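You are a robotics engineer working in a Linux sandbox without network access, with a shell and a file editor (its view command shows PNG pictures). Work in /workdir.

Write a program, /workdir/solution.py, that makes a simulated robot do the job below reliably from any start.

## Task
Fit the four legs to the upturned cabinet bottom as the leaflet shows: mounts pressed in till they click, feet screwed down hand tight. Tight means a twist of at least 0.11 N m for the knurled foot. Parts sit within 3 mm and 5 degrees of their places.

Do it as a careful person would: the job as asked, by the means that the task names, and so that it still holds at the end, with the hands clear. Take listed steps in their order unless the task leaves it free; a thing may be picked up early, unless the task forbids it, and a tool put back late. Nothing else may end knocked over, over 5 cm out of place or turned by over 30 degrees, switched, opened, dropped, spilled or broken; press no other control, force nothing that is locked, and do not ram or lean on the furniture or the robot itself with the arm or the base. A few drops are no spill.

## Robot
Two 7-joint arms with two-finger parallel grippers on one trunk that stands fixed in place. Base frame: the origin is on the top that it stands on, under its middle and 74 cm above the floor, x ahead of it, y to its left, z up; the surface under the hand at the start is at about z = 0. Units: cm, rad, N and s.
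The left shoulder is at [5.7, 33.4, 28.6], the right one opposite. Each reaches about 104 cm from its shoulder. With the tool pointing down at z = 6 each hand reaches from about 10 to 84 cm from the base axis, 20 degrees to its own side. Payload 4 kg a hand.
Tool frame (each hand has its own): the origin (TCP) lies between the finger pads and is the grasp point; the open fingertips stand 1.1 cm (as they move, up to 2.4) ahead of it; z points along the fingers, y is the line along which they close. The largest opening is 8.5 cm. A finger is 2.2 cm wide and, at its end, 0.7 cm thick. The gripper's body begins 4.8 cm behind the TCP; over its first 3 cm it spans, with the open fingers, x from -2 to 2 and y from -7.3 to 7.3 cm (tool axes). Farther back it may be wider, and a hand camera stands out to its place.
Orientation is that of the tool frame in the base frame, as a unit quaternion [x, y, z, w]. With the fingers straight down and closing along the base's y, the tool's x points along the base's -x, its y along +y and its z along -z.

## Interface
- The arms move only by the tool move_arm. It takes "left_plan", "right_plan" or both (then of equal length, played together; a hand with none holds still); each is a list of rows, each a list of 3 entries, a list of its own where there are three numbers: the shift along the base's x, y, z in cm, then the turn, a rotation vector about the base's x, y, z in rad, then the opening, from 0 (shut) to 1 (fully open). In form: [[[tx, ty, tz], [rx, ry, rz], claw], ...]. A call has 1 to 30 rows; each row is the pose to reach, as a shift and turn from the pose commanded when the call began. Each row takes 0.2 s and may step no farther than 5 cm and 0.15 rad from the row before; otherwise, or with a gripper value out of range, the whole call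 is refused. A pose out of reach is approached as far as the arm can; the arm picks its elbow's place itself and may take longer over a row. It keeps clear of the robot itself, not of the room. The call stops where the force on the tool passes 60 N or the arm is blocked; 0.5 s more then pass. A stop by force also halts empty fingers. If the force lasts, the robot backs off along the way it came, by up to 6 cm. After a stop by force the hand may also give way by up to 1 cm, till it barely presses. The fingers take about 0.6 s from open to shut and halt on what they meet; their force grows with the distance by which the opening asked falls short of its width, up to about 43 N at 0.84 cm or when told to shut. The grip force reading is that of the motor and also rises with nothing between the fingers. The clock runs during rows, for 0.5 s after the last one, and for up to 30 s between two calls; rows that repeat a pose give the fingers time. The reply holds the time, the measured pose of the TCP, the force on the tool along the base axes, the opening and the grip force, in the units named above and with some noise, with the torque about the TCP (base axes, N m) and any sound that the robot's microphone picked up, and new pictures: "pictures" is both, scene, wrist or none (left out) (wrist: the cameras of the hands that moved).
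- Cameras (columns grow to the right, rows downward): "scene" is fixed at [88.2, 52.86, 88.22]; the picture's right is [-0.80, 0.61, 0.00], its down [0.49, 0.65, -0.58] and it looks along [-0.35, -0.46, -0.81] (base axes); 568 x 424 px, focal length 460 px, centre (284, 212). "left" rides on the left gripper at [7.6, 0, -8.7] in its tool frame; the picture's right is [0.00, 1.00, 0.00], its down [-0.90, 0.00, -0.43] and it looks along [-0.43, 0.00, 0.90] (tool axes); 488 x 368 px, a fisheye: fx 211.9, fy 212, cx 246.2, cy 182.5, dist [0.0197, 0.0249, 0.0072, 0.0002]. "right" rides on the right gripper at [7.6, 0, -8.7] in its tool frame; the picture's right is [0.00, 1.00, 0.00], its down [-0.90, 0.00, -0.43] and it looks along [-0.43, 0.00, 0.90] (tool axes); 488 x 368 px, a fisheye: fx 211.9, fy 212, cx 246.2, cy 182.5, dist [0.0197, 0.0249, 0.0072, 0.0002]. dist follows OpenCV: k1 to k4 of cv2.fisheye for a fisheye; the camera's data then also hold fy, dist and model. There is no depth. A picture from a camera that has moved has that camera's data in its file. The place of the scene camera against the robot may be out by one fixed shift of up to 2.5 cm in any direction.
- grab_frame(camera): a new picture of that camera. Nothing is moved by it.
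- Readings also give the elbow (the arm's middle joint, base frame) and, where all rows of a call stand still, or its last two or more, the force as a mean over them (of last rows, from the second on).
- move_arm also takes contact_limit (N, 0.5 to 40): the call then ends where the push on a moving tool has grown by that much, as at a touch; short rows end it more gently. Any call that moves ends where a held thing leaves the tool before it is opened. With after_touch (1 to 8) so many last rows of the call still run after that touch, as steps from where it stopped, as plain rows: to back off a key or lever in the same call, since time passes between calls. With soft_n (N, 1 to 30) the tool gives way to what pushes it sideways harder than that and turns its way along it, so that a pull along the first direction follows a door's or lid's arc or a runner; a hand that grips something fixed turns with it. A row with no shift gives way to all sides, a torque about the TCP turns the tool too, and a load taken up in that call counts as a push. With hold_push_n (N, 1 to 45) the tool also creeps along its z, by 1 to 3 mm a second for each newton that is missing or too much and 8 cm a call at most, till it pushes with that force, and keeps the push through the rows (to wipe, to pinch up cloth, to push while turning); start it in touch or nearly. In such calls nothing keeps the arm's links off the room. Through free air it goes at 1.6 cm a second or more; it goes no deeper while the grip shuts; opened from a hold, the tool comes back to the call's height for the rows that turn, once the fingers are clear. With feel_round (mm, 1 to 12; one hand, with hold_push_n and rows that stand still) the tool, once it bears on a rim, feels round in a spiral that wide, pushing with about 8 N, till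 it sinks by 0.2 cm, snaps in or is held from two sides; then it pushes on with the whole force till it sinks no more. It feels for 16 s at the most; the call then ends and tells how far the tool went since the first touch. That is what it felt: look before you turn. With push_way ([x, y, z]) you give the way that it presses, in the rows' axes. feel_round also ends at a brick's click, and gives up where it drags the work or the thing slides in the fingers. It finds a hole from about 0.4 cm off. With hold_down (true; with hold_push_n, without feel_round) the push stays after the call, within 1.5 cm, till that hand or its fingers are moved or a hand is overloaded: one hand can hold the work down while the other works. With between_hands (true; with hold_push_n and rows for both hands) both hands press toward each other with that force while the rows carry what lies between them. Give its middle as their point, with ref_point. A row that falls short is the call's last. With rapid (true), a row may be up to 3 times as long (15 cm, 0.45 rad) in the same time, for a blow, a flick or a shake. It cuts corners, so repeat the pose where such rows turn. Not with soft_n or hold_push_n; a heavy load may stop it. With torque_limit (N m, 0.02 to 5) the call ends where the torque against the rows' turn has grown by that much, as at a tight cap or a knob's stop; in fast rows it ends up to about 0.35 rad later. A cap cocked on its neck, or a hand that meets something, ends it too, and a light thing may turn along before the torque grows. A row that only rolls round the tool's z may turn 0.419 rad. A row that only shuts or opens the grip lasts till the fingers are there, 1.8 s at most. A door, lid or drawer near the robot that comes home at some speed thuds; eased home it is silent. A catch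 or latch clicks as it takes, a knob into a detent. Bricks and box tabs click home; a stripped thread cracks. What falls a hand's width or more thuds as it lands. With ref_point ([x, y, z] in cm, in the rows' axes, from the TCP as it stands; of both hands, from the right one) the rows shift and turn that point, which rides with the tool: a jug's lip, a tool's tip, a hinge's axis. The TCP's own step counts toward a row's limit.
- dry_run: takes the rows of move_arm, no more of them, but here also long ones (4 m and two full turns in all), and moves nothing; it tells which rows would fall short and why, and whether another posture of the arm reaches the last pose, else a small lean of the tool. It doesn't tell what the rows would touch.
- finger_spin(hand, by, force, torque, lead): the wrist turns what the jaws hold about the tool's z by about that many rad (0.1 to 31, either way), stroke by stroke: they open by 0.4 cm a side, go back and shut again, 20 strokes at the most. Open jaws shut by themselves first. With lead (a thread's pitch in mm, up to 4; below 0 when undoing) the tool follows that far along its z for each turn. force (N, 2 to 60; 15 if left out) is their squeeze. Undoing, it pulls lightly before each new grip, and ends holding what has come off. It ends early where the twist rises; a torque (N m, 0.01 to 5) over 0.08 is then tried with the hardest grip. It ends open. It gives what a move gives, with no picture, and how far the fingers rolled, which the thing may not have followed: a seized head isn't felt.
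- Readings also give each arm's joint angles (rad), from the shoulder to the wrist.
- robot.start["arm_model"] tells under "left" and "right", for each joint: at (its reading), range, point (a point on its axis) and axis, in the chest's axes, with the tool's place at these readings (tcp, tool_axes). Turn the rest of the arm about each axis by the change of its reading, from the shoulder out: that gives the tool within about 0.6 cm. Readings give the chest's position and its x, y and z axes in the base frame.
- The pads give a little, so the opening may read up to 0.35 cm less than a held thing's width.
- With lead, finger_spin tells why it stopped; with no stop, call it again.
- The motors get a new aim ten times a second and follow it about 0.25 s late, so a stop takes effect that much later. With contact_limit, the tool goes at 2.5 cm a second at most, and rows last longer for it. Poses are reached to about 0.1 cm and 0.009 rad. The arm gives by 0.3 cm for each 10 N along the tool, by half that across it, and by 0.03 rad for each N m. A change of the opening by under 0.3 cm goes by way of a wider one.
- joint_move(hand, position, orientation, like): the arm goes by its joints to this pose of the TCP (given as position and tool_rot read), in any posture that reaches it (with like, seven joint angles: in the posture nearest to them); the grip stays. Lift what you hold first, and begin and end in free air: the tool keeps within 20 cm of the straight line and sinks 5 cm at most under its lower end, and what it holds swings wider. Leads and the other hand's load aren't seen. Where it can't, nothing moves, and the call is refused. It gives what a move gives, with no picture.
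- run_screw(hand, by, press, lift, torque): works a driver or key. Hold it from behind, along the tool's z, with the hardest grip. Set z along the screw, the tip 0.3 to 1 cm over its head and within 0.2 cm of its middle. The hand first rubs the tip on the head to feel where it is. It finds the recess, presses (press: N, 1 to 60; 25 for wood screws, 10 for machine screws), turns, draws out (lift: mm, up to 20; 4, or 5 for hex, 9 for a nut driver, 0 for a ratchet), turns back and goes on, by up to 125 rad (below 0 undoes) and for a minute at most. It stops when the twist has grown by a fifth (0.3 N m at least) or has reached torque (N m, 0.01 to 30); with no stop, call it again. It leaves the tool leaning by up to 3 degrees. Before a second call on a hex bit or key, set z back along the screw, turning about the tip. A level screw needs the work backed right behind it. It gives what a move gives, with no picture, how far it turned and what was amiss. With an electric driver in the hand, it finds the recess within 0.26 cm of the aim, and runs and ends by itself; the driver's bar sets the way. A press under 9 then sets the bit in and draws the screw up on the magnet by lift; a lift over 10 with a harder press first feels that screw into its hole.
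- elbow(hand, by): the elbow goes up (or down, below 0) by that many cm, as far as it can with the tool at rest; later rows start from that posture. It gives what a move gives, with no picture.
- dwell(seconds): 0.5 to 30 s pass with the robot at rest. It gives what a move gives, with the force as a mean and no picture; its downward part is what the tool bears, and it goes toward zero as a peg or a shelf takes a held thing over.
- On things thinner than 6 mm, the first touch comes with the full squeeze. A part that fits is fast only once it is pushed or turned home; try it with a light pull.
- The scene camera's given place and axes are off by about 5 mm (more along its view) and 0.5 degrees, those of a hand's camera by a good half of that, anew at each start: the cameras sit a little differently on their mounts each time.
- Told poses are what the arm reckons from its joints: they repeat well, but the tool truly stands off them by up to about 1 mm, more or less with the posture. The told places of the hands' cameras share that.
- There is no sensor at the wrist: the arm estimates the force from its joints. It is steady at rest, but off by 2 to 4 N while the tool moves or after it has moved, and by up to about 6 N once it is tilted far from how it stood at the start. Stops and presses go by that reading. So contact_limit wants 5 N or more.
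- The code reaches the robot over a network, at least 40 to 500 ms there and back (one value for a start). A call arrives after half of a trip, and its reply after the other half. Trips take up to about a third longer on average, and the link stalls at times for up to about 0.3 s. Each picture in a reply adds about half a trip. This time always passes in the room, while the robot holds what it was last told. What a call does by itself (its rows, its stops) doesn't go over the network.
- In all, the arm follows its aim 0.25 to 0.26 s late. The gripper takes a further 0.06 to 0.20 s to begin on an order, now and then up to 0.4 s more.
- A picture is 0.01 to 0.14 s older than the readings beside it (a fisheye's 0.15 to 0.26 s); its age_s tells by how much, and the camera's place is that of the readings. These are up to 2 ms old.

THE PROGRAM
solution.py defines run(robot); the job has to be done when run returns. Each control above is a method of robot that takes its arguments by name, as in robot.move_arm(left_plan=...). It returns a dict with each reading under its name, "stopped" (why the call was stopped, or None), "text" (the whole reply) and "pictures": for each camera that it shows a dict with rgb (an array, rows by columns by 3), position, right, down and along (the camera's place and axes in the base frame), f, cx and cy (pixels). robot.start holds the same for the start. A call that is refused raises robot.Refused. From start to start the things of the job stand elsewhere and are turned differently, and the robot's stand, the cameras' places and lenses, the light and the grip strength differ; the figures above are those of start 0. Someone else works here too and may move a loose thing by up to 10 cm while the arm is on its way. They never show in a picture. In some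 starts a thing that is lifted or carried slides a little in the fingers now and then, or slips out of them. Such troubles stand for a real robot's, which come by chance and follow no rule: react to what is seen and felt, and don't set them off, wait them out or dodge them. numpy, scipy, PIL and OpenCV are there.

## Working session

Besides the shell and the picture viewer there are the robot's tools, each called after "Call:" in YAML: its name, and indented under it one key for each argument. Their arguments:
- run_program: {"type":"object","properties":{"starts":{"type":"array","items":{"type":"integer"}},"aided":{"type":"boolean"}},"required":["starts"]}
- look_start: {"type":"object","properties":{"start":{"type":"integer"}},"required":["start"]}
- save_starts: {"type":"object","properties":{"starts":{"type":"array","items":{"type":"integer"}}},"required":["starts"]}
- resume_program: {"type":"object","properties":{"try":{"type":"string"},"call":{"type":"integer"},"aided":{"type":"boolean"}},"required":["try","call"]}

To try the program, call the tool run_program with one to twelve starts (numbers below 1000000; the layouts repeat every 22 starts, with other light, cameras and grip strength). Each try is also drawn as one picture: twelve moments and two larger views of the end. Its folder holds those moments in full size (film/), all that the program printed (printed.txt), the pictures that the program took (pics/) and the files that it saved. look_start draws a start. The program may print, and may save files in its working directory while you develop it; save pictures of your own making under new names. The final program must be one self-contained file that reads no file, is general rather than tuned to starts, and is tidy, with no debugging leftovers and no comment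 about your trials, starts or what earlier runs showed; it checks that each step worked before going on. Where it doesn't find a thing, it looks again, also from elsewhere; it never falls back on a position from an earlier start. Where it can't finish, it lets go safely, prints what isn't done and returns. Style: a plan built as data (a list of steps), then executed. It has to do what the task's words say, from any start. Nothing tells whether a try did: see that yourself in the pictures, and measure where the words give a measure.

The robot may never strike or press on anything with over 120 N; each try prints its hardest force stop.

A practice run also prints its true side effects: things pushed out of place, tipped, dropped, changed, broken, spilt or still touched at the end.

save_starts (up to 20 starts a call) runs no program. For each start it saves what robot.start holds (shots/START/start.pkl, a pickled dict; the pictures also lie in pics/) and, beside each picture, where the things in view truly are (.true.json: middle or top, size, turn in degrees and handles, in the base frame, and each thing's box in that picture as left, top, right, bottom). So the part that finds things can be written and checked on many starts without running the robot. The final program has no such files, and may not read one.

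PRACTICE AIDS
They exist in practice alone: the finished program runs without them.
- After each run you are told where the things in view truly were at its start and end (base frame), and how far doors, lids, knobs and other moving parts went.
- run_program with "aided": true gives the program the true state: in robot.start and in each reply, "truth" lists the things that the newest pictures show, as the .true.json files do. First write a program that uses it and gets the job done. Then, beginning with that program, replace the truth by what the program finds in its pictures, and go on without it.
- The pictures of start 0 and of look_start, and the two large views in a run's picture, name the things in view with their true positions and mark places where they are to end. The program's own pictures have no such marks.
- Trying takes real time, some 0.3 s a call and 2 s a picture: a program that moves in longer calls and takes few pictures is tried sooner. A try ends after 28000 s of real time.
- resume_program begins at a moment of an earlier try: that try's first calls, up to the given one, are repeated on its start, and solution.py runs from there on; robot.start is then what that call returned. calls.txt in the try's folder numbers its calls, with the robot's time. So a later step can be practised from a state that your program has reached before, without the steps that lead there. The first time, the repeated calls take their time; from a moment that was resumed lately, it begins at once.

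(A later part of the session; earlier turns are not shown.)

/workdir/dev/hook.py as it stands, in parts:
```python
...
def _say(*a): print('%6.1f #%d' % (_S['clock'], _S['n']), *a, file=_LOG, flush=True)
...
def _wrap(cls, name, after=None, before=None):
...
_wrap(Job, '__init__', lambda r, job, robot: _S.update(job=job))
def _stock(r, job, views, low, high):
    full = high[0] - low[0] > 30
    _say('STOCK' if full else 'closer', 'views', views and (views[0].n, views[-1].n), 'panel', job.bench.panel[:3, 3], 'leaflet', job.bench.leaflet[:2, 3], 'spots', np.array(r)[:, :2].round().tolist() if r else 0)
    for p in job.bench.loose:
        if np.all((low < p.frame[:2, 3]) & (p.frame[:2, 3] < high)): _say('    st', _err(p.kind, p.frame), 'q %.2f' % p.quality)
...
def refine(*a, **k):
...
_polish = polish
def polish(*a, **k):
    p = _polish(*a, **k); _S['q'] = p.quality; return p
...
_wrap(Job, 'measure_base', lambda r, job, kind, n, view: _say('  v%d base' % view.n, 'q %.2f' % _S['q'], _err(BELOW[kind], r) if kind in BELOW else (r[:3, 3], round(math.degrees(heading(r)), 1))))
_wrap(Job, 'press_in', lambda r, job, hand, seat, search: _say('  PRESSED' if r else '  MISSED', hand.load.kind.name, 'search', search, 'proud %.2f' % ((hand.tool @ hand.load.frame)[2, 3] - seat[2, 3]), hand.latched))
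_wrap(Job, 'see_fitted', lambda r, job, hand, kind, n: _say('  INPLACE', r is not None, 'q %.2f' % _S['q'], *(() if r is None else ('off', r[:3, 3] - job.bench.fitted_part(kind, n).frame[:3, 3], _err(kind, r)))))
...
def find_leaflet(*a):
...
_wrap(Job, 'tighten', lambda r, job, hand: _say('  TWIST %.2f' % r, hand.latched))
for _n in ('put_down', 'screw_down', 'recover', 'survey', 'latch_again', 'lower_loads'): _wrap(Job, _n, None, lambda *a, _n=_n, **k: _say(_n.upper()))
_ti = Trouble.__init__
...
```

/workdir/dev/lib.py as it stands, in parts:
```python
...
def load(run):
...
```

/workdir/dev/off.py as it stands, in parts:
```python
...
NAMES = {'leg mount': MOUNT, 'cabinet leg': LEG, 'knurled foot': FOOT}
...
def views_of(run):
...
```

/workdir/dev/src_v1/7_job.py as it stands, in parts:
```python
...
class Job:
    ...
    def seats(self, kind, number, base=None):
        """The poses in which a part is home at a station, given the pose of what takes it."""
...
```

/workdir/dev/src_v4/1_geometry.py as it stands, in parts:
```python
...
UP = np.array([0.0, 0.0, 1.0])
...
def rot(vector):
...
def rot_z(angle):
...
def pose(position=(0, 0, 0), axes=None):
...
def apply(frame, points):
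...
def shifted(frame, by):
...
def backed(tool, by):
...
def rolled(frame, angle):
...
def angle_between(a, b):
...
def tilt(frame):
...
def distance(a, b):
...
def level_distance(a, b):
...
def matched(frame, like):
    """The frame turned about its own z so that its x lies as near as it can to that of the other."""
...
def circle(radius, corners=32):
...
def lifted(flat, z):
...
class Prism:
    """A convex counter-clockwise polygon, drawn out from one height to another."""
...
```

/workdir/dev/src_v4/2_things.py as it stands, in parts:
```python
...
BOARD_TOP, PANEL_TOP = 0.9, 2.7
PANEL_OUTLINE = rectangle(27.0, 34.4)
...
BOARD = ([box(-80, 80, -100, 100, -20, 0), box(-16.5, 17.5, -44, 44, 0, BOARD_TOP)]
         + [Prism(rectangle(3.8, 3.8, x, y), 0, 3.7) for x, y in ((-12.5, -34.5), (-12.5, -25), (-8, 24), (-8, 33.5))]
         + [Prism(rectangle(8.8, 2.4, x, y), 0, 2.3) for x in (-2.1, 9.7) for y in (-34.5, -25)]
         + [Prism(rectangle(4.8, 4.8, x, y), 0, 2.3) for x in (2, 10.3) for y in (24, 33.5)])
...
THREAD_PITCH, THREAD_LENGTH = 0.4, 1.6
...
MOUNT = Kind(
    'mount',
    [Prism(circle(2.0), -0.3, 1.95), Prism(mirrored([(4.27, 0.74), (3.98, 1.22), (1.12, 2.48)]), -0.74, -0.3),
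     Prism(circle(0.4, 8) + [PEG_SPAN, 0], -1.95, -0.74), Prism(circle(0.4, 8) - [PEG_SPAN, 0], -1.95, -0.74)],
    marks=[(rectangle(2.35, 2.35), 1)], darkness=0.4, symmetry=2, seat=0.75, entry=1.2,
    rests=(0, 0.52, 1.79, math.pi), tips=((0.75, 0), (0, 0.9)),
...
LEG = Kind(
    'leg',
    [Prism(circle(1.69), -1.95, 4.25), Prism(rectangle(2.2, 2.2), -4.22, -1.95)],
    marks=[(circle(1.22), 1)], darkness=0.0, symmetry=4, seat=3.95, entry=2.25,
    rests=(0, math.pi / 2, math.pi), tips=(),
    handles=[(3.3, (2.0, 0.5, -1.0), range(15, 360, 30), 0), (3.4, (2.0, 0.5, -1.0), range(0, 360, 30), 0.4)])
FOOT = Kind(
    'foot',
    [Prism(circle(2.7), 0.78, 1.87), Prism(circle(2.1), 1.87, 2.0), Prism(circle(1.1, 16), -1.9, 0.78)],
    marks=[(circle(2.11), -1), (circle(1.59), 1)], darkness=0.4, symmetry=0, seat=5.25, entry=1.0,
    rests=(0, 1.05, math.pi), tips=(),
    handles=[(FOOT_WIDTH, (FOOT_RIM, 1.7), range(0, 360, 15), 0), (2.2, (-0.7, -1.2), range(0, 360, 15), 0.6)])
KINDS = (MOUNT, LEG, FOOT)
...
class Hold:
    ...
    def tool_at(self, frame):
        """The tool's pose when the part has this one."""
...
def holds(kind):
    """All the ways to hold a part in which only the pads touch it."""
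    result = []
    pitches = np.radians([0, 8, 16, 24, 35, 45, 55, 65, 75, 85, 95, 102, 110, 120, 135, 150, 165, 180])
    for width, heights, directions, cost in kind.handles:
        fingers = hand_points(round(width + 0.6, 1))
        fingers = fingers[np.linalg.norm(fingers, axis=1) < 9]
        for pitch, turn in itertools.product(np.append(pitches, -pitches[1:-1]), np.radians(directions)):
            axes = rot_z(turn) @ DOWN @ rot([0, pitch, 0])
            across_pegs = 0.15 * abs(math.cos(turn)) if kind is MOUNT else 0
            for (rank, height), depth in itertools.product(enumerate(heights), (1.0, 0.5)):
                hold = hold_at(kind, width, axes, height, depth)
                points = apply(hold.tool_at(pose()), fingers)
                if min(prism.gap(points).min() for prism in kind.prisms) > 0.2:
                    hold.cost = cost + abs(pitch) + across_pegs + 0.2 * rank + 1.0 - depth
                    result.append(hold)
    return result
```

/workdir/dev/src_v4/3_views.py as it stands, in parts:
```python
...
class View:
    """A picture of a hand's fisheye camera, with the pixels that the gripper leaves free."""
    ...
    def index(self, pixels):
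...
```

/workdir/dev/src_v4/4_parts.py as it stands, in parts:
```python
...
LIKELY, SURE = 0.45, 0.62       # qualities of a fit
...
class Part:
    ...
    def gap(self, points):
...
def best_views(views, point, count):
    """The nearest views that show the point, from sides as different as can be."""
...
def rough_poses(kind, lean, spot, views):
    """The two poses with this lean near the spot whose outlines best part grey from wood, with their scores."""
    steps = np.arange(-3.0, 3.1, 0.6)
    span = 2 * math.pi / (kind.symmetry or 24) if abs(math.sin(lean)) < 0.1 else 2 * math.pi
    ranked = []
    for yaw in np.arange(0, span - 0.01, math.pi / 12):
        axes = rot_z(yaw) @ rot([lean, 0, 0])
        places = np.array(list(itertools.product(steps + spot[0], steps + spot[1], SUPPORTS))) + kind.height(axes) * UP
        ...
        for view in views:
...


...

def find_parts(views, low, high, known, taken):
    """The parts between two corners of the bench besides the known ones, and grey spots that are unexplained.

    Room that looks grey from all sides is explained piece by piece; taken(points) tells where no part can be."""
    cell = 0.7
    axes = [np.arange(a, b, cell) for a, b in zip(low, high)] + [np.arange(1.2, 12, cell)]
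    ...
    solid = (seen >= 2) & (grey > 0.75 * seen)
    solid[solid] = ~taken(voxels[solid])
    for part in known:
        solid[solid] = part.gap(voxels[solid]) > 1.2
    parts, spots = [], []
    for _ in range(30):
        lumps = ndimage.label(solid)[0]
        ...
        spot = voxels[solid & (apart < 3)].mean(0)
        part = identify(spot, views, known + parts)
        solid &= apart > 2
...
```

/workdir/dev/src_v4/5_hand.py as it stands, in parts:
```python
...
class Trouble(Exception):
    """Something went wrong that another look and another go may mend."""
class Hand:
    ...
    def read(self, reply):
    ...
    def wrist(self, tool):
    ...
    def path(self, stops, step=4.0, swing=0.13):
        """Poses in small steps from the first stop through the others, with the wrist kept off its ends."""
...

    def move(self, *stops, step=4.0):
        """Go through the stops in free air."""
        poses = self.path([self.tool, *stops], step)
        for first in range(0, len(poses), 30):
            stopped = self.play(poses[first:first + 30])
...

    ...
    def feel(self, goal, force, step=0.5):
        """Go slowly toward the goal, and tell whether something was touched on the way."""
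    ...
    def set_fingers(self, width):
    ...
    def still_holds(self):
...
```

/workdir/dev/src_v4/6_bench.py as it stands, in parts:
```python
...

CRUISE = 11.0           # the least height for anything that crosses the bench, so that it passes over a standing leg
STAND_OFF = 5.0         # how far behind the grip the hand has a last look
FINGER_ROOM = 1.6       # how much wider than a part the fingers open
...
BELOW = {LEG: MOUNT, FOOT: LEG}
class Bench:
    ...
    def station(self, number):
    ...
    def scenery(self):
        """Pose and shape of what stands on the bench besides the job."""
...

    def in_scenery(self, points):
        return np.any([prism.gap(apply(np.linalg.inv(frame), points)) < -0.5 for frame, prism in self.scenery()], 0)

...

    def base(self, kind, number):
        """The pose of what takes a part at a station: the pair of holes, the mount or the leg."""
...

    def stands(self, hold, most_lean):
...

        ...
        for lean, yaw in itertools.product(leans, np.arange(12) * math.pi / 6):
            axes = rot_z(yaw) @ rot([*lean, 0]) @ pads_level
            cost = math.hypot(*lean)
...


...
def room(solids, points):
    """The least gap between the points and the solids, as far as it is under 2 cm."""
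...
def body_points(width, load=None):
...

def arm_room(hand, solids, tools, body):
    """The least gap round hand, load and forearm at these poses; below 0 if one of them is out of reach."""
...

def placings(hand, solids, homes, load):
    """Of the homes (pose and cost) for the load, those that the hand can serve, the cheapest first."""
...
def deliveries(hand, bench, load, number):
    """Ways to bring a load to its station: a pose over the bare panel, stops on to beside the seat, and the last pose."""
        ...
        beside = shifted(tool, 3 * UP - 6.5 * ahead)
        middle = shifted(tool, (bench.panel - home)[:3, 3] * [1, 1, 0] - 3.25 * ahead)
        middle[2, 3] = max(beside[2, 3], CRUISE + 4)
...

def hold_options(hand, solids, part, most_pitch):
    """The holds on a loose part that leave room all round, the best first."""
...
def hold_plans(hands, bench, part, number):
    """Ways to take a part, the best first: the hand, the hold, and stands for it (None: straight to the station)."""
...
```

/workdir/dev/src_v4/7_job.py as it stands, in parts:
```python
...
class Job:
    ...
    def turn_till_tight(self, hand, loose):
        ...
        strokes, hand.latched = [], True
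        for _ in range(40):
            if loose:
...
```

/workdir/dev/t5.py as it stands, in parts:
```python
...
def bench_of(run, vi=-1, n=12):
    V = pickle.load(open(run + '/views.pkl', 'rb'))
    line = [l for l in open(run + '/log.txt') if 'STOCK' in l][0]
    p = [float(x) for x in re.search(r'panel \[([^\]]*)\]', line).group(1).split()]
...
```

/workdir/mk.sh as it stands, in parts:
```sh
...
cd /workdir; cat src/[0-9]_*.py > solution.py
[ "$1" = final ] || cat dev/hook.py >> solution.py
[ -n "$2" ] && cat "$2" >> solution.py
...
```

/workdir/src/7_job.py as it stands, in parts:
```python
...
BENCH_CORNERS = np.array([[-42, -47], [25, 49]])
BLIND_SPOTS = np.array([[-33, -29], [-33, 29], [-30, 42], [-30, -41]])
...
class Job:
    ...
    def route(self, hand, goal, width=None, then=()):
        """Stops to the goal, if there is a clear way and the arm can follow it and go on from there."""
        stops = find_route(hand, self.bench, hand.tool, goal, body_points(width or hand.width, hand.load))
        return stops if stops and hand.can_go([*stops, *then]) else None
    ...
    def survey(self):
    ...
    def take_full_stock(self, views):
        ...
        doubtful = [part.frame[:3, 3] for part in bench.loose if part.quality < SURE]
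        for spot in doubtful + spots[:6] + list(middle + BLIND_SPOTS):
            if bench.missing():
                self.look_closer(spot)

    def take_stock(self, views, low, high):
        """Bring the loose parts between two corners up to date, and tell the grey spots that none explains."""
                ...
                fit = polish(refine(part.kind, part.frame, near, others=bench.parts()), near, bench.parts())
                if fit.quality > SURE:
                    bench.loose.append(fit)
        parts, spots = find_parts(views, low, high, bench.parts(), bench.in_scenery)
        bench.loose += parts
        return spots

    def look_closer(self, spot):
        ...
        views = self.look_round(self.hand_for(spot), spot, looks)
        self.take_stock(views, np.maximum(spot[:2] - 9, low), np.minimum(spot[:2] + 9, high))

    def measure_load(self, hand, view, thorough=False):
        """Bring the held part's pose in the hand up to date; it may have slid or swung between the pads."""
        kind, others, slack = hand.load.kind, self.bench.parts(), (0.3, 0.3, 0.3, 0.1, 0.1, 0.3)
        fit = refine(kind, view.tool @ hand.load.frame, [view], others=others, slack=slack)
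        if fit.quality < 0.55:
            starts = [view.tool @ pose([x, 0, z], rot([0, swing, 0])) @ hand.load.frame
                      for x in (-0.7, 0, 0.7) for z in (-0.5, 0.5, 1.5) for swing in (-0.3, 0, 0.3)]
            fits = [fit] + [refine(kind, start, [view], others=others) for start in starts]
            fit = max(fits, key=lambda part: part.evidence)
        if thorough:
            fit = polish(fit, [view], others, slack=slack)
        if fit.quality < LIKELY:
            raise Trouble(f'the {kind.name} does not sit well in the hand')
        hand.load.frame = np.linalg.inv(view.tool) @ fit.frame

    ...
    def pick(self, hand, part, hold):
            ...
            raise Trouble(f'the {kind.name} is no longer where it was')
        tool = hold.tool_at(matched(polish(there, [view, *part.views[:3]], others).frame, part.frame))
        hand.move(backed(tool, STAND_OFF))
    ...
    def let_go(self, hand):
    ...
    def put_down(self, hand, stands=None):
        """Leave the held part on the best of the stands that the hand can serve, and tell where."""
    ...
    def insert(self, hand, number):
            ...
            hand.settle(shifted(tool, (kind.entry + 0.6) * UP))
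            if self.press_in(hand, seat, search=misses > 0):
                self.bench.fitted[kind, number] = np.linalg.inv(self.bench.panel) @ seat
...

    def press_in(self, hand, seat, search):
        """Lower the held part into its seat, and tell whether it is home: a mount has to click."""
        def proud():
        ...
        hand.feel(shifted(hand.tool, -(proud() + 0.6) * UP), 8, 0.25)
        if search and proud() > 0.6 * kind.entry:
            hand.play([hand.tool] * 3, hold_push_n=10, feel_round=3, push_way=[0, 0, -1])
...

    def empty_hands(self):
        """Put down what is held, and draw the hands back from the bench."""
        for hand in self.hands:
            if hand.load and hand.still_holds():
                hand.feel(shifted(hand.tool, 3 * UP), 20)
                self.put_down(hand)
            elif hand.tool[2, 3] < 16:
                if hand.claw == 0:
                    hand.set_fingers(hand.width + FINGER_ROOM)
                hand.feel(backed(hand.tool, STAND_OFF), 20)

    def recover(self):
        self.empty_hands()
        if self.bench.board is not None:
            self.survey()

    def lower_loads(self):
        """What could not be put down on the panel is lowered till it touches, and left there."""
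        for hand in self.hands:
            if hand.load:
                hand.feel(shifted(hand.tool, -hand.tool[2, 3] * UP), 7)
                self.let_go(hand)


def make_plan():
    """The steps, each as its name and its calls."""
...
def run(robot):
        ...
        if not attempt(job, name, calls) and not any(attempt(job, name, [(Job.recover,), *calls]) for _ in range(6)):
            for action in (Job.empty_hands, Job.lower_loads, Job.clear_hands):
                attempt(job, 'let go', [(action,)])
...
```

```bash
cd /workdir && python - <<'E'
def sub(path, old, new):
    s = open(path).read()
    assert s.count(old) == 1, (path, old, s.count(old))
    open(path, 'w').write(s.replace(old, new))
def between(path, a, b, new):
    s = open(path).read()
    i, j = s.index(a), s.index(b)
    open(path, 'w').write(s[:i] + new + s[j:])

T, P, H, B, J = 'src/2_things.py', 'src/4_parts.py', 'src/5_hand.py', 'src/6_bench.py', 'src/7_job.py'

# holds in which the camera sees the leg's tenon
sub(T, '''                    hold.cost = cost + abs(pitch) + across_pegs + 0.2 * rank + 1.0 - depth
''', '''                    tenon_hidden = max(0, hold.frame[0, 2]) if kind is LEG else 0
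                    hold.cost = cost + abs(pitch) + across_pegs + tenon_hidden + 0.2 * rank + 1.0 - depth
''')

between(P, 'def polish(', 'def find_parts(', '''def polish(part, views, others=(), trust=0.0, **tie):
    """Refine a part's pose. A leg shows its turn at the tenon alone, so other turns win if they fit better by trust."""
    turns = np.radians([0, 22, 45, 67]) if part.kind is LEG else [0]
    fits = [refine(part.kind, rolled(part.frame, turn), views, (4, 3, 2, 2, 2), others, **tie) for turn in turns]
    return max(fits, key=lambda fit: fit.quality + trust * (fit is fits[0]))


def identify(spot, views, others, can_rest, thorough):
    """The part that best explains what the views show at the spot, or None.

    If it is thorough, it goes on from the leans in which parts rest on the flat to those in which they are propped."""
    views, best = best_views(views, spot, 4), None
    if len(views) < 2:
        return None
    resting = [(kind, (lean, 0)) for kind in KINDS for lean in kind.rests]
    propped = ([(kind, (lean, 0)) for kind in KINDS for lean in np.arange(0.3, 3, 0.42)]
               + [(MOUNT, (0, lean)) for lean in np.arange(0.4, 3, 0.46)])
    for leans in (resting, propped) if thorough else (resting,):
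        rough = [(score, kind, frame) for kind, lean in leans for score, frame in rough_poses(kind, lean, spot, views[:3])]
        least = max(0.35, max(score for score, _, _ in rough) - 0.2)
        parts = [refine(kind, frame, views, others=others) for score, kind, frame in rough if score > least]
        parts = [part for part in parts if can_rest(part)] + ([best] if best else [])
        if parts:
            best = polish(max(parts, key=lambda part: part.evidence), views, others)
            if best.quality > SURE:
                break
    return best


''')
sub(P, '''    span = 2 * math.pi / (kind.symmetry or 24) if abs(math.sin(lean)) < 0.1 else 2 * math.pi
''', '''    span = 2 * math.pi / (kind.symmetry or 24) if abs(math.sin(sum(lean))) < 0.1 else 2 * math.pi
''')
sub(P, "axes = rot_z(yaw) @ rot([lean, 0, 0])", "axes = rot_z(yaw) @ rot([*lean, 0])")
sub(P, '''def find_parts(views, low, high, known, taken):
    """The parts between two corners of the bench besides the known ones, and grey spots that are unexplained.

    Room that looks grey from all sides is explained piece by piece; taken(points) tells where no part can be."""
''', '''def find_parts(views, low, high, bench, thorough):
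    """Add the parts between two corners to the bench's loose ones, and tell the grey spots that are unexplained.

    Room that looks grey from all sides is explained piece by piece."""
''')
sub(P, '''    solid[solid] = ~taken(voxels[solid])
    for part in known:
        solid[solid] = part.gap(voxels[solid]) > 1.2
    parts, spots = [], []
''', '''    solid[solid] = bench.scenery_gap(voxels[solid]) > 0.5
    for part in bench.parts():
        solid[solid] = part.gap(voxels[solid]) > 1.2
    spots = []
''')
s = open(P).read()
s = s[:s.index("        part = identify(spot, views, known + parts)")] + '''        part = identify(spot, views, bench.parts(), bench.can_rest, thorough and len(spots) < 2)
        solid &= apart > 2
        if part and part.quality > LIKELY:
            bench.loose.append(part)
            solid[solid] = part.gap(voxels[solid]) > 1.2
        else:
            spots.append(spot)
    return spots


'''
open(P, 'w').write(s)

between(B, '    def in_scenery(', '    def base(self', '''    def scenery_gap(self, points):
        return np.min([prism.gap(apply(np.linalg.inv(frame), points)) for frame, prism in self.scenery()], 0)

    def solids(self, without=(), scenery=True):
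        solids = [(self.panel, Prism(PANEL_OUTLINE, -1.8, 0))] + (self.scenery() if scenery else [])
        if self.board is not None:
            solids += [(self.board, prism) for prism in BOARD]
        solids += [(part.frame, prism) for part in self.parts(without) for prism in part.kind.prisms]
        return [(np.linalg.inv(frame), prism, apply(frame, prism.corners)) for frame, prism in solids]

    def can_rest(self, part):
        """Whether a further part may lie so: on something, and not in the bench, the scenery or another part."""
        middle, skin = part.frame[:3, 3], apply(part.frame, part.kind.skin)
        return (skin[:, 2].min() > -0.6 and self.scenery_gap(middle) > -0.5
                and room(self.solids(scenery=False), skin) < 0.7
                and all(other.gap(skin).min() > -0.7 for other in self.loose)
                and all(distance(other.frame, part.frame) > 2.5 for other in self.parts()))

''')

sub(B, '''CRUISE = 11.0           # the least height for anything that crosses the bench, so that it passes over a standing leg
''', '''CRUISE = 11.0           # the least height for an empty hand that crosses the bench: over any standing leg
SKIM = PANEL_TOP + 2.5  # and for a carried part: low, so that it does not fall far if it slips
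''')
between(B, 'def arm_room(', 'def placings(', '''def arm_room(hand, solids, tools, body, wanted=0.0):
    """The least gap round hand, load and forearm at these poses, or the first one that is less than wanted."""
    least = 2.0
    for tool in tools:
        elbow = hand.elbow(tool)
        if elbow is None:
            return -9.0
        forearm = np.linspace(hand.wrist(tool), elbow, 12)
        forearm = (forearm[:, None] + 6 * np.vstack([np.eye(3), -np.eye(3)])).reshape(-1, 3)
        least = min(least, room(solids, apply(tool, body)), room(solids, forearm))
        if least < wanted:
            break
    return least


def find_route(hand, bench, start, goal, width, load=None):
    """Stops that lead up, across and down to the goal, clear of everything; None if there are none.

    An empty hand goes over what is in the way; a part is rather carried round it."""
    body, solids, middle = body_points(width, load), bench.solids(), bench.panel[0, 3]
    lowest, rises = max(start[2, 3], goal[2, 3]), (0, 3, 6, 10, 15, 21)
    start_in, goal_in = (shifted(frame, [middle - frame[0, 3], 0, 0]) for frame in (start, goal))
    ways = [[], [start_in], [goal_in], [start_in, goal_in]]
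    if level_distance(start, goal) > 12:
        lowest = max(lowest, (SKIM if load else CRUISE) - min((body @ frame[2, :3]).min() for frame in (start, goal)))
        if load:
            rises = (0, 1, 2, 3, 4.5) + rises[2:]
            asides = [shifted(start, step) for radius in (5, 10, 16) for step in lifted(circle(radius, 8), 0)]
            asides = [aside for aside in asides if level_distance(aside, goal) < level_distance(start, goal) + 2
                      and abs(aside[0, 3] - middle) < max(abs(start[0, 3] - middle), 12) + 0.1]
            ways += [[aside] for aside in asides]
            ways += [[aside, shifted(aside, [middle - aside[0, 3], 0, 0]), goal_in] for aside in asides[:8]]
    for z in lowest + np.array(rises):
        def raised(frame):
            return shifted(frame, (z - frame[2, 3]) * UP)

        if arm_room(hand, solids, hand.path([raised(goal), goal], 2.5), body) < 0.15:
            return None
        for way in ways:
            stops = [raised(frame) for frame in (start, *way, goal)]
            if arm_room(hand, solids, hand.path(stops, 2.0 if load else 3.0, 0.25)[1:-2], body, 1.5) >= 1.5:
                return [stop for stop in stops if min(distance(stop, start), distance(stop, goal)) > 0.01] + [goal]
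    return None


''')
between(B, "        middle = shifted(tool, (bench.panel - home)", "def hold_options(", '''        low = shifted(tool, (bench.panel - home)[:3, 3] * [1, 1, 0] - 3.25 * ahead)
        low[2, 3] += SKIM + 0.5 - apply(home, kind.corners)[:, 2].min()
        middle = next((middle for middle in (shifted(low, rise * UP) for rise in range(0, 12, 2))
                       if arm_room(hand, bench.solids(), [middle], body_points(load.width, load)) > 1.7), None)
        onward = middle is not None and find_route(hand, bench, middle, beside, load.width, load)
        if onward:
            yield middle, onward, tool


''')

sub(H, '''    def move(self, *stops, step=4.0):
        """Go through the stops in free air."""
        poses = self.path([self.tool, *stops], step)
''', '''    def move(self, *stops, step=None):
        """Go through the stops in free air, more gently with a load."""
        poses = self.path([self.tool, *stops], step or (2.0 if self.load else 4.0))
''')

sub(J, "find_route(hand, self.bench, hand.tool, goal, body_points(width or hand.width, hand.load))",
       "find_route(hand, self.bench, hand.tool, goal, width or hand.width, hand.load)")
sub(J, '''        for spot in doubtful + spots[:6] + list(middle + BLIND_SPOTS):
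''', '''        spots.sort(key=lambda spot: bench.scenery_gap(spot) < 3)
        for spot in doubtful + spots[:4] + list(middle + BLIND_SPOTS) + spots[4:8]:
''')
sub(J, "    def take_stock(self, views, low, high):", "    def take_stock(self, views, low, high, thorough=False):")
sub(J, '''                if fit.quality > SURE:
                    bench.loose.append(fit)
        parts, spots = find_parts(views, low, high, bench.parts(), bench.in_scenery)
        bench.loose += parts
        return spots
''', '''                if fit.quality > SURE and bench.can_rest(fit):
                    bench.loose.append(fit)
        return find_parts(views, low, high, bench, thorough)
''')
sub(J, "np.minimum(spot[:2] + 9, high))", "np.minimum(spot[:2] + 9, high), thorough=True)")
between(J, '''        kind, others, slack = hand.load.kind, self.bench.parts()''', '''        if fit.quality < LIKELY:
            raise Trouble(f'the {kind.name} does not sit''', '''        kind, others, slack = hand.load.kind, self.bench.parts(), (0.3, 0.3, 0.3, 0.1, 0.1, 0.3)
        before = view.tool @ hand.load.frame
        fit = refine(kind, before, [view], others=others, slack=slack)
        if fit.quality < 0.55:
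            starts = [view.tool @ pose([x, 0, z], rot([0, swing, 0])) @ hand.load.frame
                      for x in (-0.7, 0, 0.7) for z in (-0.5, 0.5, 1.5, 2.5) for swing in (-0.3, 0, 0.3)]
            fits = [fit] + [refine(kind, start, [view], others=others, slack=slack) for start in starts]
            fit = max(fits, key=lambda part: part.evidence - 30 * angle_between(part.frame[:3, 2], before[:3, 2]))
            fit = refine(kind, matched(fit.frame, before), [view], (3, 2, 2), others, slack=slack)
        if thorough:
            fit = polish(fit, [view], others, trust=0.04, slack=slack)
''')
sub(J, "polish(there, [view, *part.views[:3]], others).frame", "polish(there, [view, *part.views[:3]], others, trust=0.01).frame")
sub(J, "self.press_in(hand, seat, search=misses > 0)", "self.press_in(hand, seat)")
sub(J, "def press_in(self, hand, seat, search):", "def press_in(self, hand, seat):")
sub(J, "if search and proud() > 0.6 * kind.entry:", "if proud() > 0.6 * kind.entry:")
between(J, "    def empty_hands(self):", "def make_plan(", '''    def empty_hands(self):
        """Put down what is held, on the panel or else straight below, and draw the hands back from the bench."""
        for hand in self.hands:
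            if hand.load and hand.still_holds():
                with contextlib.suppress(Trouble):
                    hand.feel(shifted(hand.tool, 3 * UP), 20)
                    self.put_down(hand)
            if hand.load:
                hand.feel(shifted(hand.tool, -hand.tool[2, 3] * UP), 7)
                self.let_go(hand)
            elif hand.tool[2, 3] < 16:
                if hand.claw == 0:
                    hand.set_fingers(hand.width + FINGER_ROOM)
                hand.feel(backed(hand.tool, STAND_OFF), 20)

    def recover(self):
        self.empty_hands()
        if self.bench.board is not None:
            self.survey()


''')
sub(J, "(Job.empty_hands, Job.lower_loads, Job.clear_hands)", "(Job.empty_hands, Job.clear_hands)")

K = 'dev/hook.py'
sub(K, "def _stock(r, job, views, low, high):", "def _stock(r, job, views, low, high, **k):")
sub(K, "lambda r, job, hand, seat, search:", "lambda r, job, hand, seat:")
sub(K, " 'search', search,", "")
sub(K, ", 'lower_loads')", ")")
open(K, 'a').write('''_wrap(Hand, 'move', None, lambda hand, *stops, **k: hand.load and level_distance(hand.tool, stops[-1]) > 8 and _say('  CARRY', hand.load.kind.name, [np.round([*(s @ hand.load.frame)[:2, 3], apply(s @ hand.load.frame, hand.load.kind.corners)[:, 2].min()], 1).tolist() for s in (hand.tool, *stops)]))
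''')
E
./mk.sh; cat dev/cov.py | head -60
```

```text
1601 solution.py
__name__ = 'x'
exec(open('/workdir/dev/t5.py').read())
def full_bench(px, py, lx, ly, lyaw, kind, last=3):
    job = Job(Fake(12)); b = job.bench
    b.panel = pose([px, py, 2.7]); b.board = shifted(b.panel, -PANEL_TOP * UP); b.leaflet = pose([lx, ly, 0], rot_z(np.radians(lyaw)))
    for k in KINDS:
        for n in range(4):
            if k is kind and n == last: continue
            b.fitted[k, n] = np.linalg.inv(b.panel) @ seats(k, b.base(k, n), -THREAD_LENGTH * (k is FOOT))[0]
        if k is kind: break
    return job, b
def steps_needed(job, b, part, number=3):
    out = []
    for _ in range(5):
        b.loose = [part]
        found = None
        for h, hold, stands in itertools.islice(hold_plans(job.hands, b, part, number), 40):
            parked = h.upright([46, b.panel[1, 3] + 47 * h.side, 29])
            if find_route(h, b, parked, backed(hold.tool_at(part.frame), STAND_OFF), body_points(hold.width + FINGER_ROOM)):
                found = h, hold, stands; break
        if not found: return out + ['FAIL']
        out.append('%s%d/%.1f' % (h.name[0], np.degrees(hold.pitch), hold.width))
        start = shifted(hold.tool_at(part.frame), 4 * UP)
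        b.loose = []
        body = body_points(hold.width, hold)
        if stands is None:
            return out + ([] if any(find_route(h, b, start, m, body) for m, _, _ in deliveries(h, b, hold, number)) else ['NOCARRY'])
        for home, tool in itertools.islice(placings(h, b.solids(), stands, hold), 60):
            if find_route(h, b, start, shifted(tool, 4 * UP), body): break
        else: return out + ['NOROUTE']
        t = tilt(home)
        if part.kind is MOUNT and 0.6 < t < 1.0: home = pose([*home[:2, 3], 2.7 + 1.95], matched(pose(), home)[:3, :3])
        part = Part(part.kind, home, 0.9)
    return out + ['LOOP']
```

```bash
cd /workdir && sed -i '/fit = refine(kind, matched(fit.frame, before), \[view\], (3, 2, 2), others, slack=slack)/d' src/7_job.py && ./mk.sh && sed -i 's/backed(hold.tool_at(part.frame), STAND_OFF), body_points(hold.width + FINGER_ROOM))/backed(hold.tool_at(part.frame), STAND_OFF), hold.width + FINGER_ROOM)/; s/find_route(h, b, start, m, body)/find_route(h, b, start, m, hold.width, hold)/; s/shifted(tool, 4 \* UP), body)/shifted(tool, 4 * UP), hold.width, hold)/' dev/cov.py && cat > dev/t16.py <<'E'
__name__ = 'x'
exec(open('/workdir/dev/t5.py').read())
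for run in sys.argv[1:]:
    job, b = bench_of(run, 24)
    print(run, b.panel[:2, 3], len(b.loose))
    for kind in KINDS:
        for number in range(4):
            t = time.time()
            parts = sorted([p for p in b.loose if p.kind is kind], key=lambda p: distance(p.frame, b.station(number)))
            if not parts: continue
            part = parts[0]
            h, hold, stands = next(hold_plans(job.hands, b, part, number))
            t1 = time.time() - t
            b.loose.remove(part)
            start = shifted(hold.tool_at(part.frame), 4 * UP)
            if stands is None:
                for m, onward, tool in deliveries(h, b, hold, number):
                    stops = find_route(h, b, start, m, hold.width, hold)
                    if stops: break
                else: print('NOCARRY'); continue
                show = lambda S: [np.round([*(s @ hold.frame)[:2, 3], apply(s @ hold.frame, kind.corners)[:, 2].min()], 1).tolist() for s in S]
                print('  ', kind.name, number, h.name, 'pitch %.0f' % np.degrees(math.asin(-hold.frame[0, 2])), 't %.1f %.1f' % (t1, time.time() - t - t1), show([start, *stops]), '|', show(onward))
            else: print('  ', kind.name, 'stand')
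            b.fitted[kind, number] = np.linalg.inv(b.panel) @ seats(kind, b.base(kind, number), -THREAD_LENGTH * (kind is FOOT))[0]
E
python dev/t16.py runs/024_start237 runs/024_start225 runs/024_start230
```

```text
1600 solution.py
runs/024_start237 [47.9 -2.1] 0
runs/024_start225 [52.99 -6.89] 0
runs/024_start230 [53.09  3.17] 0
```

```bash
cd /workdir && python - <<'E'
s = open('dev/t16.py').read()
s = s.replace("job, b = bench_of(run, 24)", "L = pickle.load(open(run + '/views.pkl', 'rb')); job, b = bench_of(run, next(i for i, l in enumerate(L) if len(l['parts']) >= 11))")
open('dev/t16.py', 'w').write(s)
E
python dev/t16.py runs/024_start237 runs/024_start225 runs/024_start230
```

```text
runs/024_start237 [47.9 -2.1] 12
   mount 0 right pitch 0 t 2.1 0.0 [[46.7, -28.0, 5.1], [46.7, -28.0, 5.7], [44.7, -2.1, 5.7]] | [[50.6, -13.3, 5.7]]
   mount 1 right pitch -0 t 0.1 0.1 [[67.2, -32.5, 3.8], [67.2, -32.5, 5.7], [57.2, -32.5, 5.7], [44.7, -2.1, 5.7]] | [[50.6, 9.1, 5.7]]
   mount 2 right pitch 0 t 0.2 0.0 [[45.8, -36.5, 5.0], [45.8, -36.5, 5.7], [44.7, -2.1, 5.7]] | [[32.2, -13.3, 5.7]]
   mount 3 right pitch -0 t 0.1 0.0 [[58.0, -43.1, 4.7], [58.0, -43.1, 5.7], [44.7, -2.1, 5.7]] | [[32.2, 9.1, 5.7]]
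   leg 0 left pitch 8 t 1.2 0.0 [[64.2, 21.5, 4.9], [64.2, 21.5, 5.7], [47.7, 21.5, 5.7], [47.1, -5.2, 5.7]] | [[47.1, -5.2, 8.4], [55.4, -19.6, 8.4]]
   leg 1 left pitch -0 t 0.1 0.0 [[48.4, 27.7, 4.9], [48.4, 27.7, 5.7], [44.8, -1.3, 5.7]] | [[44.8, -1.3, 8.4], [50.8, 10.8, 8.4]]
   leg 2 left pitch 0 t 0.1 0.1 [[29.3, 26.0, 4.0], [29.3, 26.0, 5.7], [32.9, 29.5, 5.7], [47.9, 29.5, 5.7], [47.9, 1.0, 5.7], [47.1, 1.0, 5.7]] | [[47.1, 1.0, 8.4], [37.0, -7.0, 8.4]]
   leg 3 left pitch 0 t 0.1 0.0 [[45.2, 40.6, 4.9], [45.2, 40.6, 5.7], [45.6, 0.2, 5.7]] | [[45.6, 0.2, 8.4], [34.1, 13.7, 8.4]]
   foot 0 right pitch 16 t 2.0 0.1 [[27.7, -28.8, 4.1], [27.7, -28.8, 5.6], [47.8, -28.8, 5.6], [45.6, -4.4, 5.7]] | [[45.6, -4.4, 14.8], [52.5, -17.9, 14.8]]
   foot 1 left pitch -0 t 0.1 0.0 [[36.5, 20.8, 5.0], [36.5, 20.8, 5.6], [48.2, 20.8, 5.6], [45.1, -0.5, 5.7]] | [[45.1, -0.5, 14.8], [51.5, 12.3, 14.8]]
   foot 2 right pitch 0 t 0.2 0.9 [[35.8, -43.5, 5.0], [35.8, -43.5, 7.7], [48.0, -43.5, 7.7], [46.3, -4.9, 7.7], [46.3, -4.9, 5.7]] | [[46.3, -4.9, 14.8], [35.5, -18.9, 14.8]]
   foot 3 left pitch -0 t 0.1 0.0 [[57.3, 39.7, 5.0], [57.3, 39.7, 5.7], [45.6, 0.2, 5.7]] | [[45.6, 0.2, 14.8], [34.1, 13.7, 14.8]]
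runs/024_start225 [52.99 -6.89] 12
   mount 0 right pitch 0 t 0.1 0.0 [[72.0, -12.1, 4.0], [72.0, -12.1, 5.7], [49.7, -6.9, 5.7]] | [[49.7, -6.9, 5.7], [55.7, -18.1, 5.7]]
   mount 1 right pitch -0 t 0.2 0.0 [[51.0, -32.0, 5.0], [51.0, -32.0, 5.7], [49.7, -6.9, 5.7]] | [[49.7, -6.9, 5.7], [55.7, 4.3, 5.7]]
   mount 2 right pitch -0 t 0.1 0.0 [[49.5, -48.8, 4.8], [49.5, -48.8, 5.7], [49.7, -6.9, 5.7]] | [[49.7, -6.9, 5.7], [37.3, -18.1, 5.7]]
   mount 3 right pitch -8 t 0.2 0.1 [[68.9, -43.4, 4.0], [68.9, -43.4, 5.2], [52.6, -43.4, 5.2], [49.7, -6.9, 5.8], [49.7, -6.9, 5.7]] | [[49.7, -6.9, 5.7], [37.3, 4.3, 5.7]]
   leg 0 left pitch 24 t 0.6 0.1 [[69.1, 23.1, 5.0], [69.1, 23.1, 5.7], [57.8, 11.8, 5.7], [56.1, -7.7, 5.7]] | [[56.1, -7.7, 8.5], [68.5, -19.8, 8.5]]
   leg 1 left pitch 0 t 0.1 0.1 [[72.0, 29.5, 4.1], [72.0, 29.5, 5.7], [68.5, 33.0, 5.7], [49.9, -6.0, 5.7]] | [[49.9, -6.0, 8.5], [55.9, 6.0, 8.5]]
   leg 2 left pitch 0 t 0.1 0.2 [[31.4, 25.0, 4.0], [31.4, 25.0, 6.7], [35.0, 28.6, 6.7], [53.8, -3.8, 6.7], [53.8, -3.8, 5.7]] | [[53.8, -3.8, 8.5], [45.5, -11.8, 8.5]]
   leg 3 left pitch -0 t 0.1 0.1 [[52.9, 30.8, 4.9], [52.9, 30.8, 5.7], [47.9, 30.8, 5.7], [49.9, -6.0, 5.7]] | [[49.9, -6.0, 8.5], [37.5, 6.0, 8.5]]
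   foot 0 right pitch 8 t 0.2 0.1 [[31.0, -33.1, 4.0], [31.0, -33.1, 5.7], [52.9, -33.1, 5.7], [50.7, -9.2, 5.7]] | [[50.7, -9.2, 14.8], [57.6, -22.7, 14.8]]
   foot 1 left pitch -0 t 0.2 0.0 [[55.9, 22.0, 5.0], [55.9, 22.0, 5.7], [50.7, -4.6, 5.7]] | [[50.7, -4.6, 14.8], [57.6, 8.9, 14.8]]
   foot 2 right pitch 0 t 0.1 0.1 [[31.8, -46.1, 4.0], [31.8, -46.1, 5.7], [53.1, -46.1, 5.7], [50.7, -9.2, 5.7]] | [[50.7, -9.2, 14.8], [39.2, -22.7, 14.8]]
   foot 3 left pitch -0 t 0.2 0.1 [[41.7, 24.0, 5.0], [41.7, 24.0, 5.6], [53.2, 24.0, 5.6], [51.4, -4.1, 5.7]] | [[51.4, -4.1, 14.8], [40.5, 9.9, 14.8]]
runs/024_start230 [53.09  3.17] 12
   mount 0 right pitch 0 t 0.1 0.0 [[71.9, -15.7, 3.9], [71.9, -15.7, 5.7], [49.8, 3.2, 5.7]] | [[55.8, -8.0, 5.7], [55.8, -8.0, 5.6]]
   mount 1 right pitch -8 t 0.3 0.0 [[52.4, -18.3, 4.7], [52.4, -18.3, 5.9], [50.0, 2.3, 5.7]] | [[56.0, 12.7, 5.7], [56.0, 12.7, 5.6]]
   mount 2 right pitch -0 t 0.1 0.0 [[45.4, -36.5, 4.9], [45.4, -36.5, 5.7], [49.8, 3.2, 5.7]] | [[37.4, -8.0, 5.7], [37.4, -8.0, 5.6]]
   mount 3 right pitch -0 t 0.1 0.1 [[69.8, -27.5, 4.8], [69.8, -27.5, 5.7], [53.1, -27.5, 5.7], [49.8, 3.2, 5.7]] | [[37.4, 14.4, 5.7], [37.4, 14.4, 5.6]]
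   leg 0 left pitch -8 t 0.4 0.0 [[63.3, 31.0, 4.8], [63.3, 31.0, 5.7], [52.2, 6.3, 5.7]] | [[52.2, 6.3, 8.4], [60.6, -1.8, 8.4]]
   leg 1 left pitch 0 t 0.1 0.0 [[56.6, 31.9, 4.8], [56.6, 31.9, 5.7], [50.0, 4.0, 5.7]] | [[50.0, 4.0, 8.4], [56.0, 16.1, 8.4]]
   leg 2 left pitch 0 t 0.1 0.1 [[68.9, 34.2, 4.8], [68.9, 34.2, 5.7], [53.1, 34.2, 5.7], [50.8, 5.5, 5.7]] | [[50.8, 5.5, 8.4], [39.3, -3.4, 8.4]]
   leg 3 left pitch -0 t 0.1 0.1 [[44.2, 45.6, 4.8], [44.2, 45.6, 5.7], [53.1, 45.6, 5.7], [50.0, 4.0, 5.7]] | [[50.0, 4.0, 8.4], [37.6, 16.1, 8.4]]
   foot 0 right pitch -0 t 0.1 0.0 [[61.1, -35.7, 4.9], [61.1, -35.7, 5.7], [50.8, 0.9, 5.7]] | [[50.8, 0.9, 14.7], [57.7, -12.6, 14.7]]
   foot 1 left pitch 0 t 0.1 0.1 [[46.1, 32.2, 4.9], [46.1, 32.2, 5.6], [53.2, 32.2, 5.6], [53.1, 4.8, 5.7], [50.3, 4.8, 5.7]] | [[50.3, 4.8, 14.7], [56.7, 17.6, 14.7]]
   foot 2 right pitch -0 t 0.1 0.8 [[34.3, -30.0, 4.0], [34.3, -30.0, 7.6], [53.2, -30.0, 7.6], [51.5, 0.4, 7.7], [51.5, 0.4, 5.7]] | [[51.5, 0.4, 14.7], [40.6, -13.7, 14.7]]
   foot 3 left pitch -0 t 0.1 0.0 [[60.3, 40.5, 4.9], [60.3, 40.5, 5.7], [50.8, 5.5, 5.7]] | [[50.8, 5.5, 14.7], [39.3, 19.0, 14.7]]
```

```bash
cd /workdir && cat > dev/t17.py <<'E'
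__name__ = 'x'
exec(open('/workdir/dev/t5.py').read())
def report(b, views, low, high):
    T = {}
    for v in views:
        for t in v.log['truth']:
            if t['name'] in NAMES and t['centre'][2] > -5: T[t['name'], tuple(np.round(np.array(t['centre']) / 1.0))] = t
    T = [t for t in T.values() if np.all((low < t['centre'][:2]) & (t['centre'][:2] < high))]
    out = []
    for t in T:
        if not any(p.kind is NAMES[t['name']] and np.linalg.norm(p.frame[:3, 3] - t['centre']) < 0.7 for p in b.parts()): out.append(('MISSING', t['name'], t['centre'], t['tilt']))
    for p in b.loose:
        if not any(p.kind is NAMES[t['name']] and np.linalg.norm(p.frame[:3, 3] - t['centre']) < 0.7 for t in T): out.append(('PHANTOM', p.kind.name, p.frame[:3, 3].round(1), round(math.degrees(tilt(p.frame))), round(p.quality, 2)))
        elif p.quality < SURE: out.append(('weak', p.kind.name, p.frame[:3, 3].round(1), round(p.quality, 2)))
    return out
for run in sys.argv[1:]:
    V = views_of(run); n = 0
    for l in open(run + '/log.txt'):
        m = re.search(r'(STOCK|closer) views \((\d+), (\d+)\)', l)
        if not m: continue
        n += 1
        if n > int(os.environ.get('N', 10)): break
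        i, j = int(m.group(2)), int(m.group(3)); views = V[i:j + 1]
        job, b = bench_of(run, j); b.loose = []
        t = time.time()
        low, high = b.board[:2, 3] + BENCH_CORNERS
        if m.group(1) == 'STOCK': b.leaflet = find_leaflet(views, b.board)[0]; leaflet = b.leaflet
        else:
            b.leaflet = leaflet
            c = np.mean([(v.tool[:3, 3] + v.tool[:3, 2] * v.tool[2, 3])[:2] for v in views], 0) - [0.75, 2.5 * (1 if views[0].hand == 'left' else -1)]
            low, high = np.maximum(c - 9, low), np.minimum(c + 9, high)
        spots = job.take_stock(views, low, high, thorough=m.group(1) != 'STOCK')
        spots.sort(key=lambda spot: b.scenery_gap(spot) < 3)
        print(run[5:], m.group(1), i, j, 't %.0f' % (time.time() - t), 'found', len(b.loose), 'spots', len(spots), [s[:2].round().tolist() for s in spots[:4]], report(b, views, low, high), flush=True)
E
(N=8 python dev/t17.py runs/024_start239 runs/024_start225 runs/024_start232 runs/024_start234 runs/020_start11 > /tmp/a.txt 2>&1 &) ; N=4 python dev/t17.py runs/024_start22 runs/024_start22[789] runs/024_start23[037] runs/024_start240 runs/020_start10? runs/020_start11? > /tmp/b.txt 2>&1; sleep 20; cat /tmp/a.txt /tmp/b.txt | cut -c1-260
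```

```text
Shell command timed out.
Tool interaction exceeded 880.0 seconds.
```

```bash

```

```text
(no output)
```

```bash
cd /workdir; pgrep -af t17; uptime; cat /tmp/a.txt /tmp/b.txt | cut -c1-260
```

```text
 00:34:21 up  7:48,  0 users,  load average: 0.08, 0.27, 1.09
024_start239 STOCK 1 24 t 27 found 12 spots 16 [[49.0, -43.0], [18.0, -40.0], [15.0, 49.0], [51.0, -43.0]] []
024_start239 STOCK 74 89 t 19 found 0 spots 21 [[50.0, -43.0], [50.0, 22.0], [16.0, -41.0], [62.0, 11.0]] [('MISSING', 'knurled foot', [50.5, 21.0, 3.7], 97)]
024_start239 closer 90 93 t 0 found 0 spots 0 [] []
024_start239 closer 94 97 t 0 found 0 spots 0 [] []
024_start239 closer 98 100 t 0 found 0 spots 0 [] []
024_start239 closer 101 104 t 0 found 0 spots 0 [] []
024_start239 closer 105 108 t 0 found 0 spots 0 [] []
024_start239 closer 109 112 t 9 found 1 spots 1 [[45.0, 16.0]] []
024_start22 STOCK 1 24 t 28 found 12 spots 16 [[16.0, -40.0], [15.0, 49.0], [51.0, -43.0], [68.0, -30.0]] []
024_start22 STOCK 36 51 t 21 found 9 spots 16 [[30.0, -43.0], [17.0, -39.0], [55.0, -43.0], [15.0, 50.0]] []
```

```bash
cd /workdir && free -m && python - <<'E'
s = open('dev/t17.py').read()
s = s.replace("    V = views_of(run); n = 0\n", "    L = pickle.load(open(run + '/views.pkl', 'rb')); n = 0; last = {l['hand']: l['mounting'] for l in L}\n")
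s = s.replace("views = V[i:j + 1]", "views = [one(l, last) for l in L[i:j + 1]]")
s = s.replace("def report(", """def one(l, last):
    pic = dict(l['pic']); pic['rgb'] = cv2.imdecode(pic['rgb'], -1)
    v = View(pic, l['tool'], round(l['width'], 1), last[l['hand']]); v.log = l; v.hand = l['hand']
    return v
def report(""")
open('dev/t17.py', 'w').write(s)
E
export OMP_NUM_THREADS=1 OPENBLAS_NUM_THREADS=1
N=5 nohup timeout 1500 python dev/t17.py runs/024_start225 runs/024_start232 runs/024_start234 runs/020_start11 runs/024_start22[789] runs/024_start230 runs/024_start233 runs/024_start240 runs/020_start10? runs/020_start11? > /tmp/a.txt 2>&1 &
sleep 240; free -m; cut -c1-260 /tmp/a.txt
```

```text
               total        used        free      shared  buff/cache   available
Mem:            3984         281        3793          13          68        3703
Swap:              0           0           0
               total        used        free      shared  buff/cache   available
Mem:            3984         653        3067          13         491        3330
Swap:              0           0           0
024_start225 STOCK 1 24 t 27 found 12 spots 16 [[18.0, -50.0], [15.0, 39.0], [52.0, -47.0], [67.0, -40.0]] []
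024_start225 STOCK 55 70 t 23 found 3 spots 19 [[18.0, -50.0], [15.0, 39.0], [62.0, -21.0], [62.0, 7.0]] []
024_start225 closer 71 74 t 1 found 1 spots 0 [] []
024_start225 STOCK 77 92 t 21 found 3 spots 18 [[18.0, -50.0], [15.0, 39.0], [62.0, -21.0], [62.0, 7.0]] []
024_start225 STOCK 95 110 t 22 found 3 spots 19 [[18.0, -50.0], [15.0, 39.0], [62.0, -21.0], [62.0, 7.0]] []
024_start232 STOCK 1 24 t 25 found 12 spots 15 [[30.0, -53.0], [50.0, -53.0], [19.0, -49.0], [14.0, 40.0]] []
024_start232 closer 30 33 t 1 found 1 spots 0 [] []
024_start232 STOCK 51 66 t 19 found 8 spots 14 [[31.0, -53.0], [19.0, -50.0], [51.0, -53.0], [14.0, 40.0]] []
024_start232 STOCK 105 120 t 18 found 3 spots 16 [[31.0, -53.0], [19.0, -49.0], [15.0, 40.0], [62.0, 7.0]] [('PHANTOM', 'leg', array([62.5,  1.9,  6.9]), 174, np.float64(0.51)), ('PHANTOM', 'leg', array([ 62.4, -16. ,   6.7]), 174, np.float64(0.57))]
024_start232 closer 123 126 t 1 found 1 spots 0 [] []
024_start234 STOCK 1 24 t 27 found 12 spots 16 [[12.0, -45.0], [10.0, 44.0], [46.0, -48.0], [54.0, -39.0]] []
024_start234 closer 37 40 t 1 found 1 spots 0 [] []
020_start11 STOCK 1 22 t 23 found 12 spots 14 [[18.0, -40.0], [15.0, 49.0], [31.0, -43.0], [50.0, -43.0]] []
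020_start11 STOCK 37 52 t 20 found 8 spots 16 [[18.0, -39.0], [15.0, 49.0], [31.0, -43.0], [50.0, -43.0]] []
```

```bash
cd /workdir && python - <<'E'
def sub(path, old, new):
    s = open(path).read()
    assert s.count(old) == 1, (path, old, s.count(old))
    open(path, 'w').write(s.replace(old, new))
P, B, J = 'src/4_parts.py', 'src/6_bench.py', 'src/7_job.py'
sub(P, "        if part and part.quality > LIKELY:\n", "        if part and part.quality > LIKELY and bench.can_rest(part):\n")
sub(P, "for _ in range(30):", "for _ in range(40):")
sub(B, '''                and all(other.gap(skin).min() > -0.7 for other in self.loose)
                and all(distance(other.frame, part.frame) > 2.5 for other in self.parts()))
''', '''                and all(distance(other.frame, part.frame) > 2.5 for other in self.parts())
                and all(other.gap(skin).min() > -0.7 for other in self.parts() if other.kind is not BELOW.get(part.kind)))
''')
sub(J, "bench.scenery_gap(spot) < 3)", "bench.scenery_gap(spot * [1, 1, 0]) < 4)")
E
./mk.sh; sleep 330; cut -c1-260 /tmp/a.txt | tail -n +15
```

```text
1600 solution.py
020_start11 STOCK 67 82 t 23 found 5 spots 20 [[18.0, -40.0], [15.0, 49.0], [62.0, 17.0], [62.0, -11.0]] []
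020_start11 STOCK 86 101 t 21 found 5 spots 18 [[17.0, -40.0], [15.0, 49.0], [14.0, -41.0], [62.0, 17.0]] []
020_start11 STOCK 114 129 t 20 found 4 spots 17 [[17.0, -40.0], [15.0, 49.0], [14.0, -41.0], [62.0, 17.0]] [('PHANTOM', 'leg', array([62.4, -6.2,  6.6]), 173, np.float64(0.58))]
024_start227 STOCK 1 24 t 27 found 12 spots 14 [[18.0, -41.0], [15.0, 49.0], [66.0, -33.0], [31.0, -43.0]] []
024_start228 STOCK 1 24 t 26 found 12 spots 15 [[30.0, -43.0], [18.0, -40.0], [15.0, 49.0], [50.0, -38.0]] []
024_start229 STOCK 1 24 t 25 found 13 spots 12 [[31.0, -48.0], [15.0, 45.0], [51.0, -48.0], [75.0, 40.0]] [('PHANTOM', 'foot', array([ 46.7, -43.9,   5.8]), 179, np.float64(0.83))]
024_start230 STOCK 1 24 t 26 found 12 spots 12 [[31.0, -43.0], [51.0, -43.0], [47.0, -43.0], [15.0, 49.0]] []
024_start233 STOCK 1 24 t 27 found 13 spots 13 [[30.0, -48.0], [51.0, -48.0], [17.0, -46.0], [15.0, 44.0]] [('weak', 'leg', array([72.2,  4.6,  4.3]), np.float64(0.58)), ('PHANTOM', 'foot', array([ 43.4, -43.3,   5.5]), 178, np.float64(0.89))]
024_start233 closer 25 28 t 1 found 1 spots 0 [] []
024_start233 STOCK 49 64 t 21 found 9 spots 12 [[30.0, -48.0], [51.0, -48.0], [47.0, -48.0], [17.0, -46.0]] [('PHANTOM', 'foot', array([ 43.4, -43.3,   5.5]), 178, np.float64(0.9))]
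024_start233 STOCK 105 120 t 19 found 1 spots 16 [[30.0, -48.0], [51.0, -48.0], [47.0, -48.0], [17.0, -46.0]] [('MISSING', 'knurled foot', [43.8, 9.2, 11.1], 0), ('PHANTOM', 'leg', array([62.5,  6.8,  7. ]), 174, np.float64(0.59))]
024_start233 STOCK 127 142 t 20 found 1 spots 17 [[30.0, -48.0], [50.0, -48.0], [17.0, -46.0], [15.0, 44.0]] [('MISSING', 'knurled foot', [43.9, 9.2, 11.1], 0), ('PHANTOM', 'leg', array([62.5,  7. ,  6.8]), 173, np.float64(0.63))]
024_start240 STOCK 1 24 t 25 found 12 spots 17 [[18.0, -40.0], [15.0, 50.0], [31.0, -43.0], [48.0, -43.0]] []
020_start102 STOCK 1 24 t 26 found 12 spots 18 [[25.0, -48.0], [13.0, -45.0], [10.0, 44.0], [71.0, 36.0]] []
020_start102 closer 37 40 t 1 found 1 spots 0 [] []
020_start104 STOCK 1 22 t 26 found 12 spots 15 [[18.0, -41.0], [15.0, 49.0], [31.0, -43.0], [48.0, -43.0]] []
020_start104 closer 37 40 t 1 found 1 spots 0 [] []
020_start104 closer 51 54 t 1 found 1 spots 0 [] []
```

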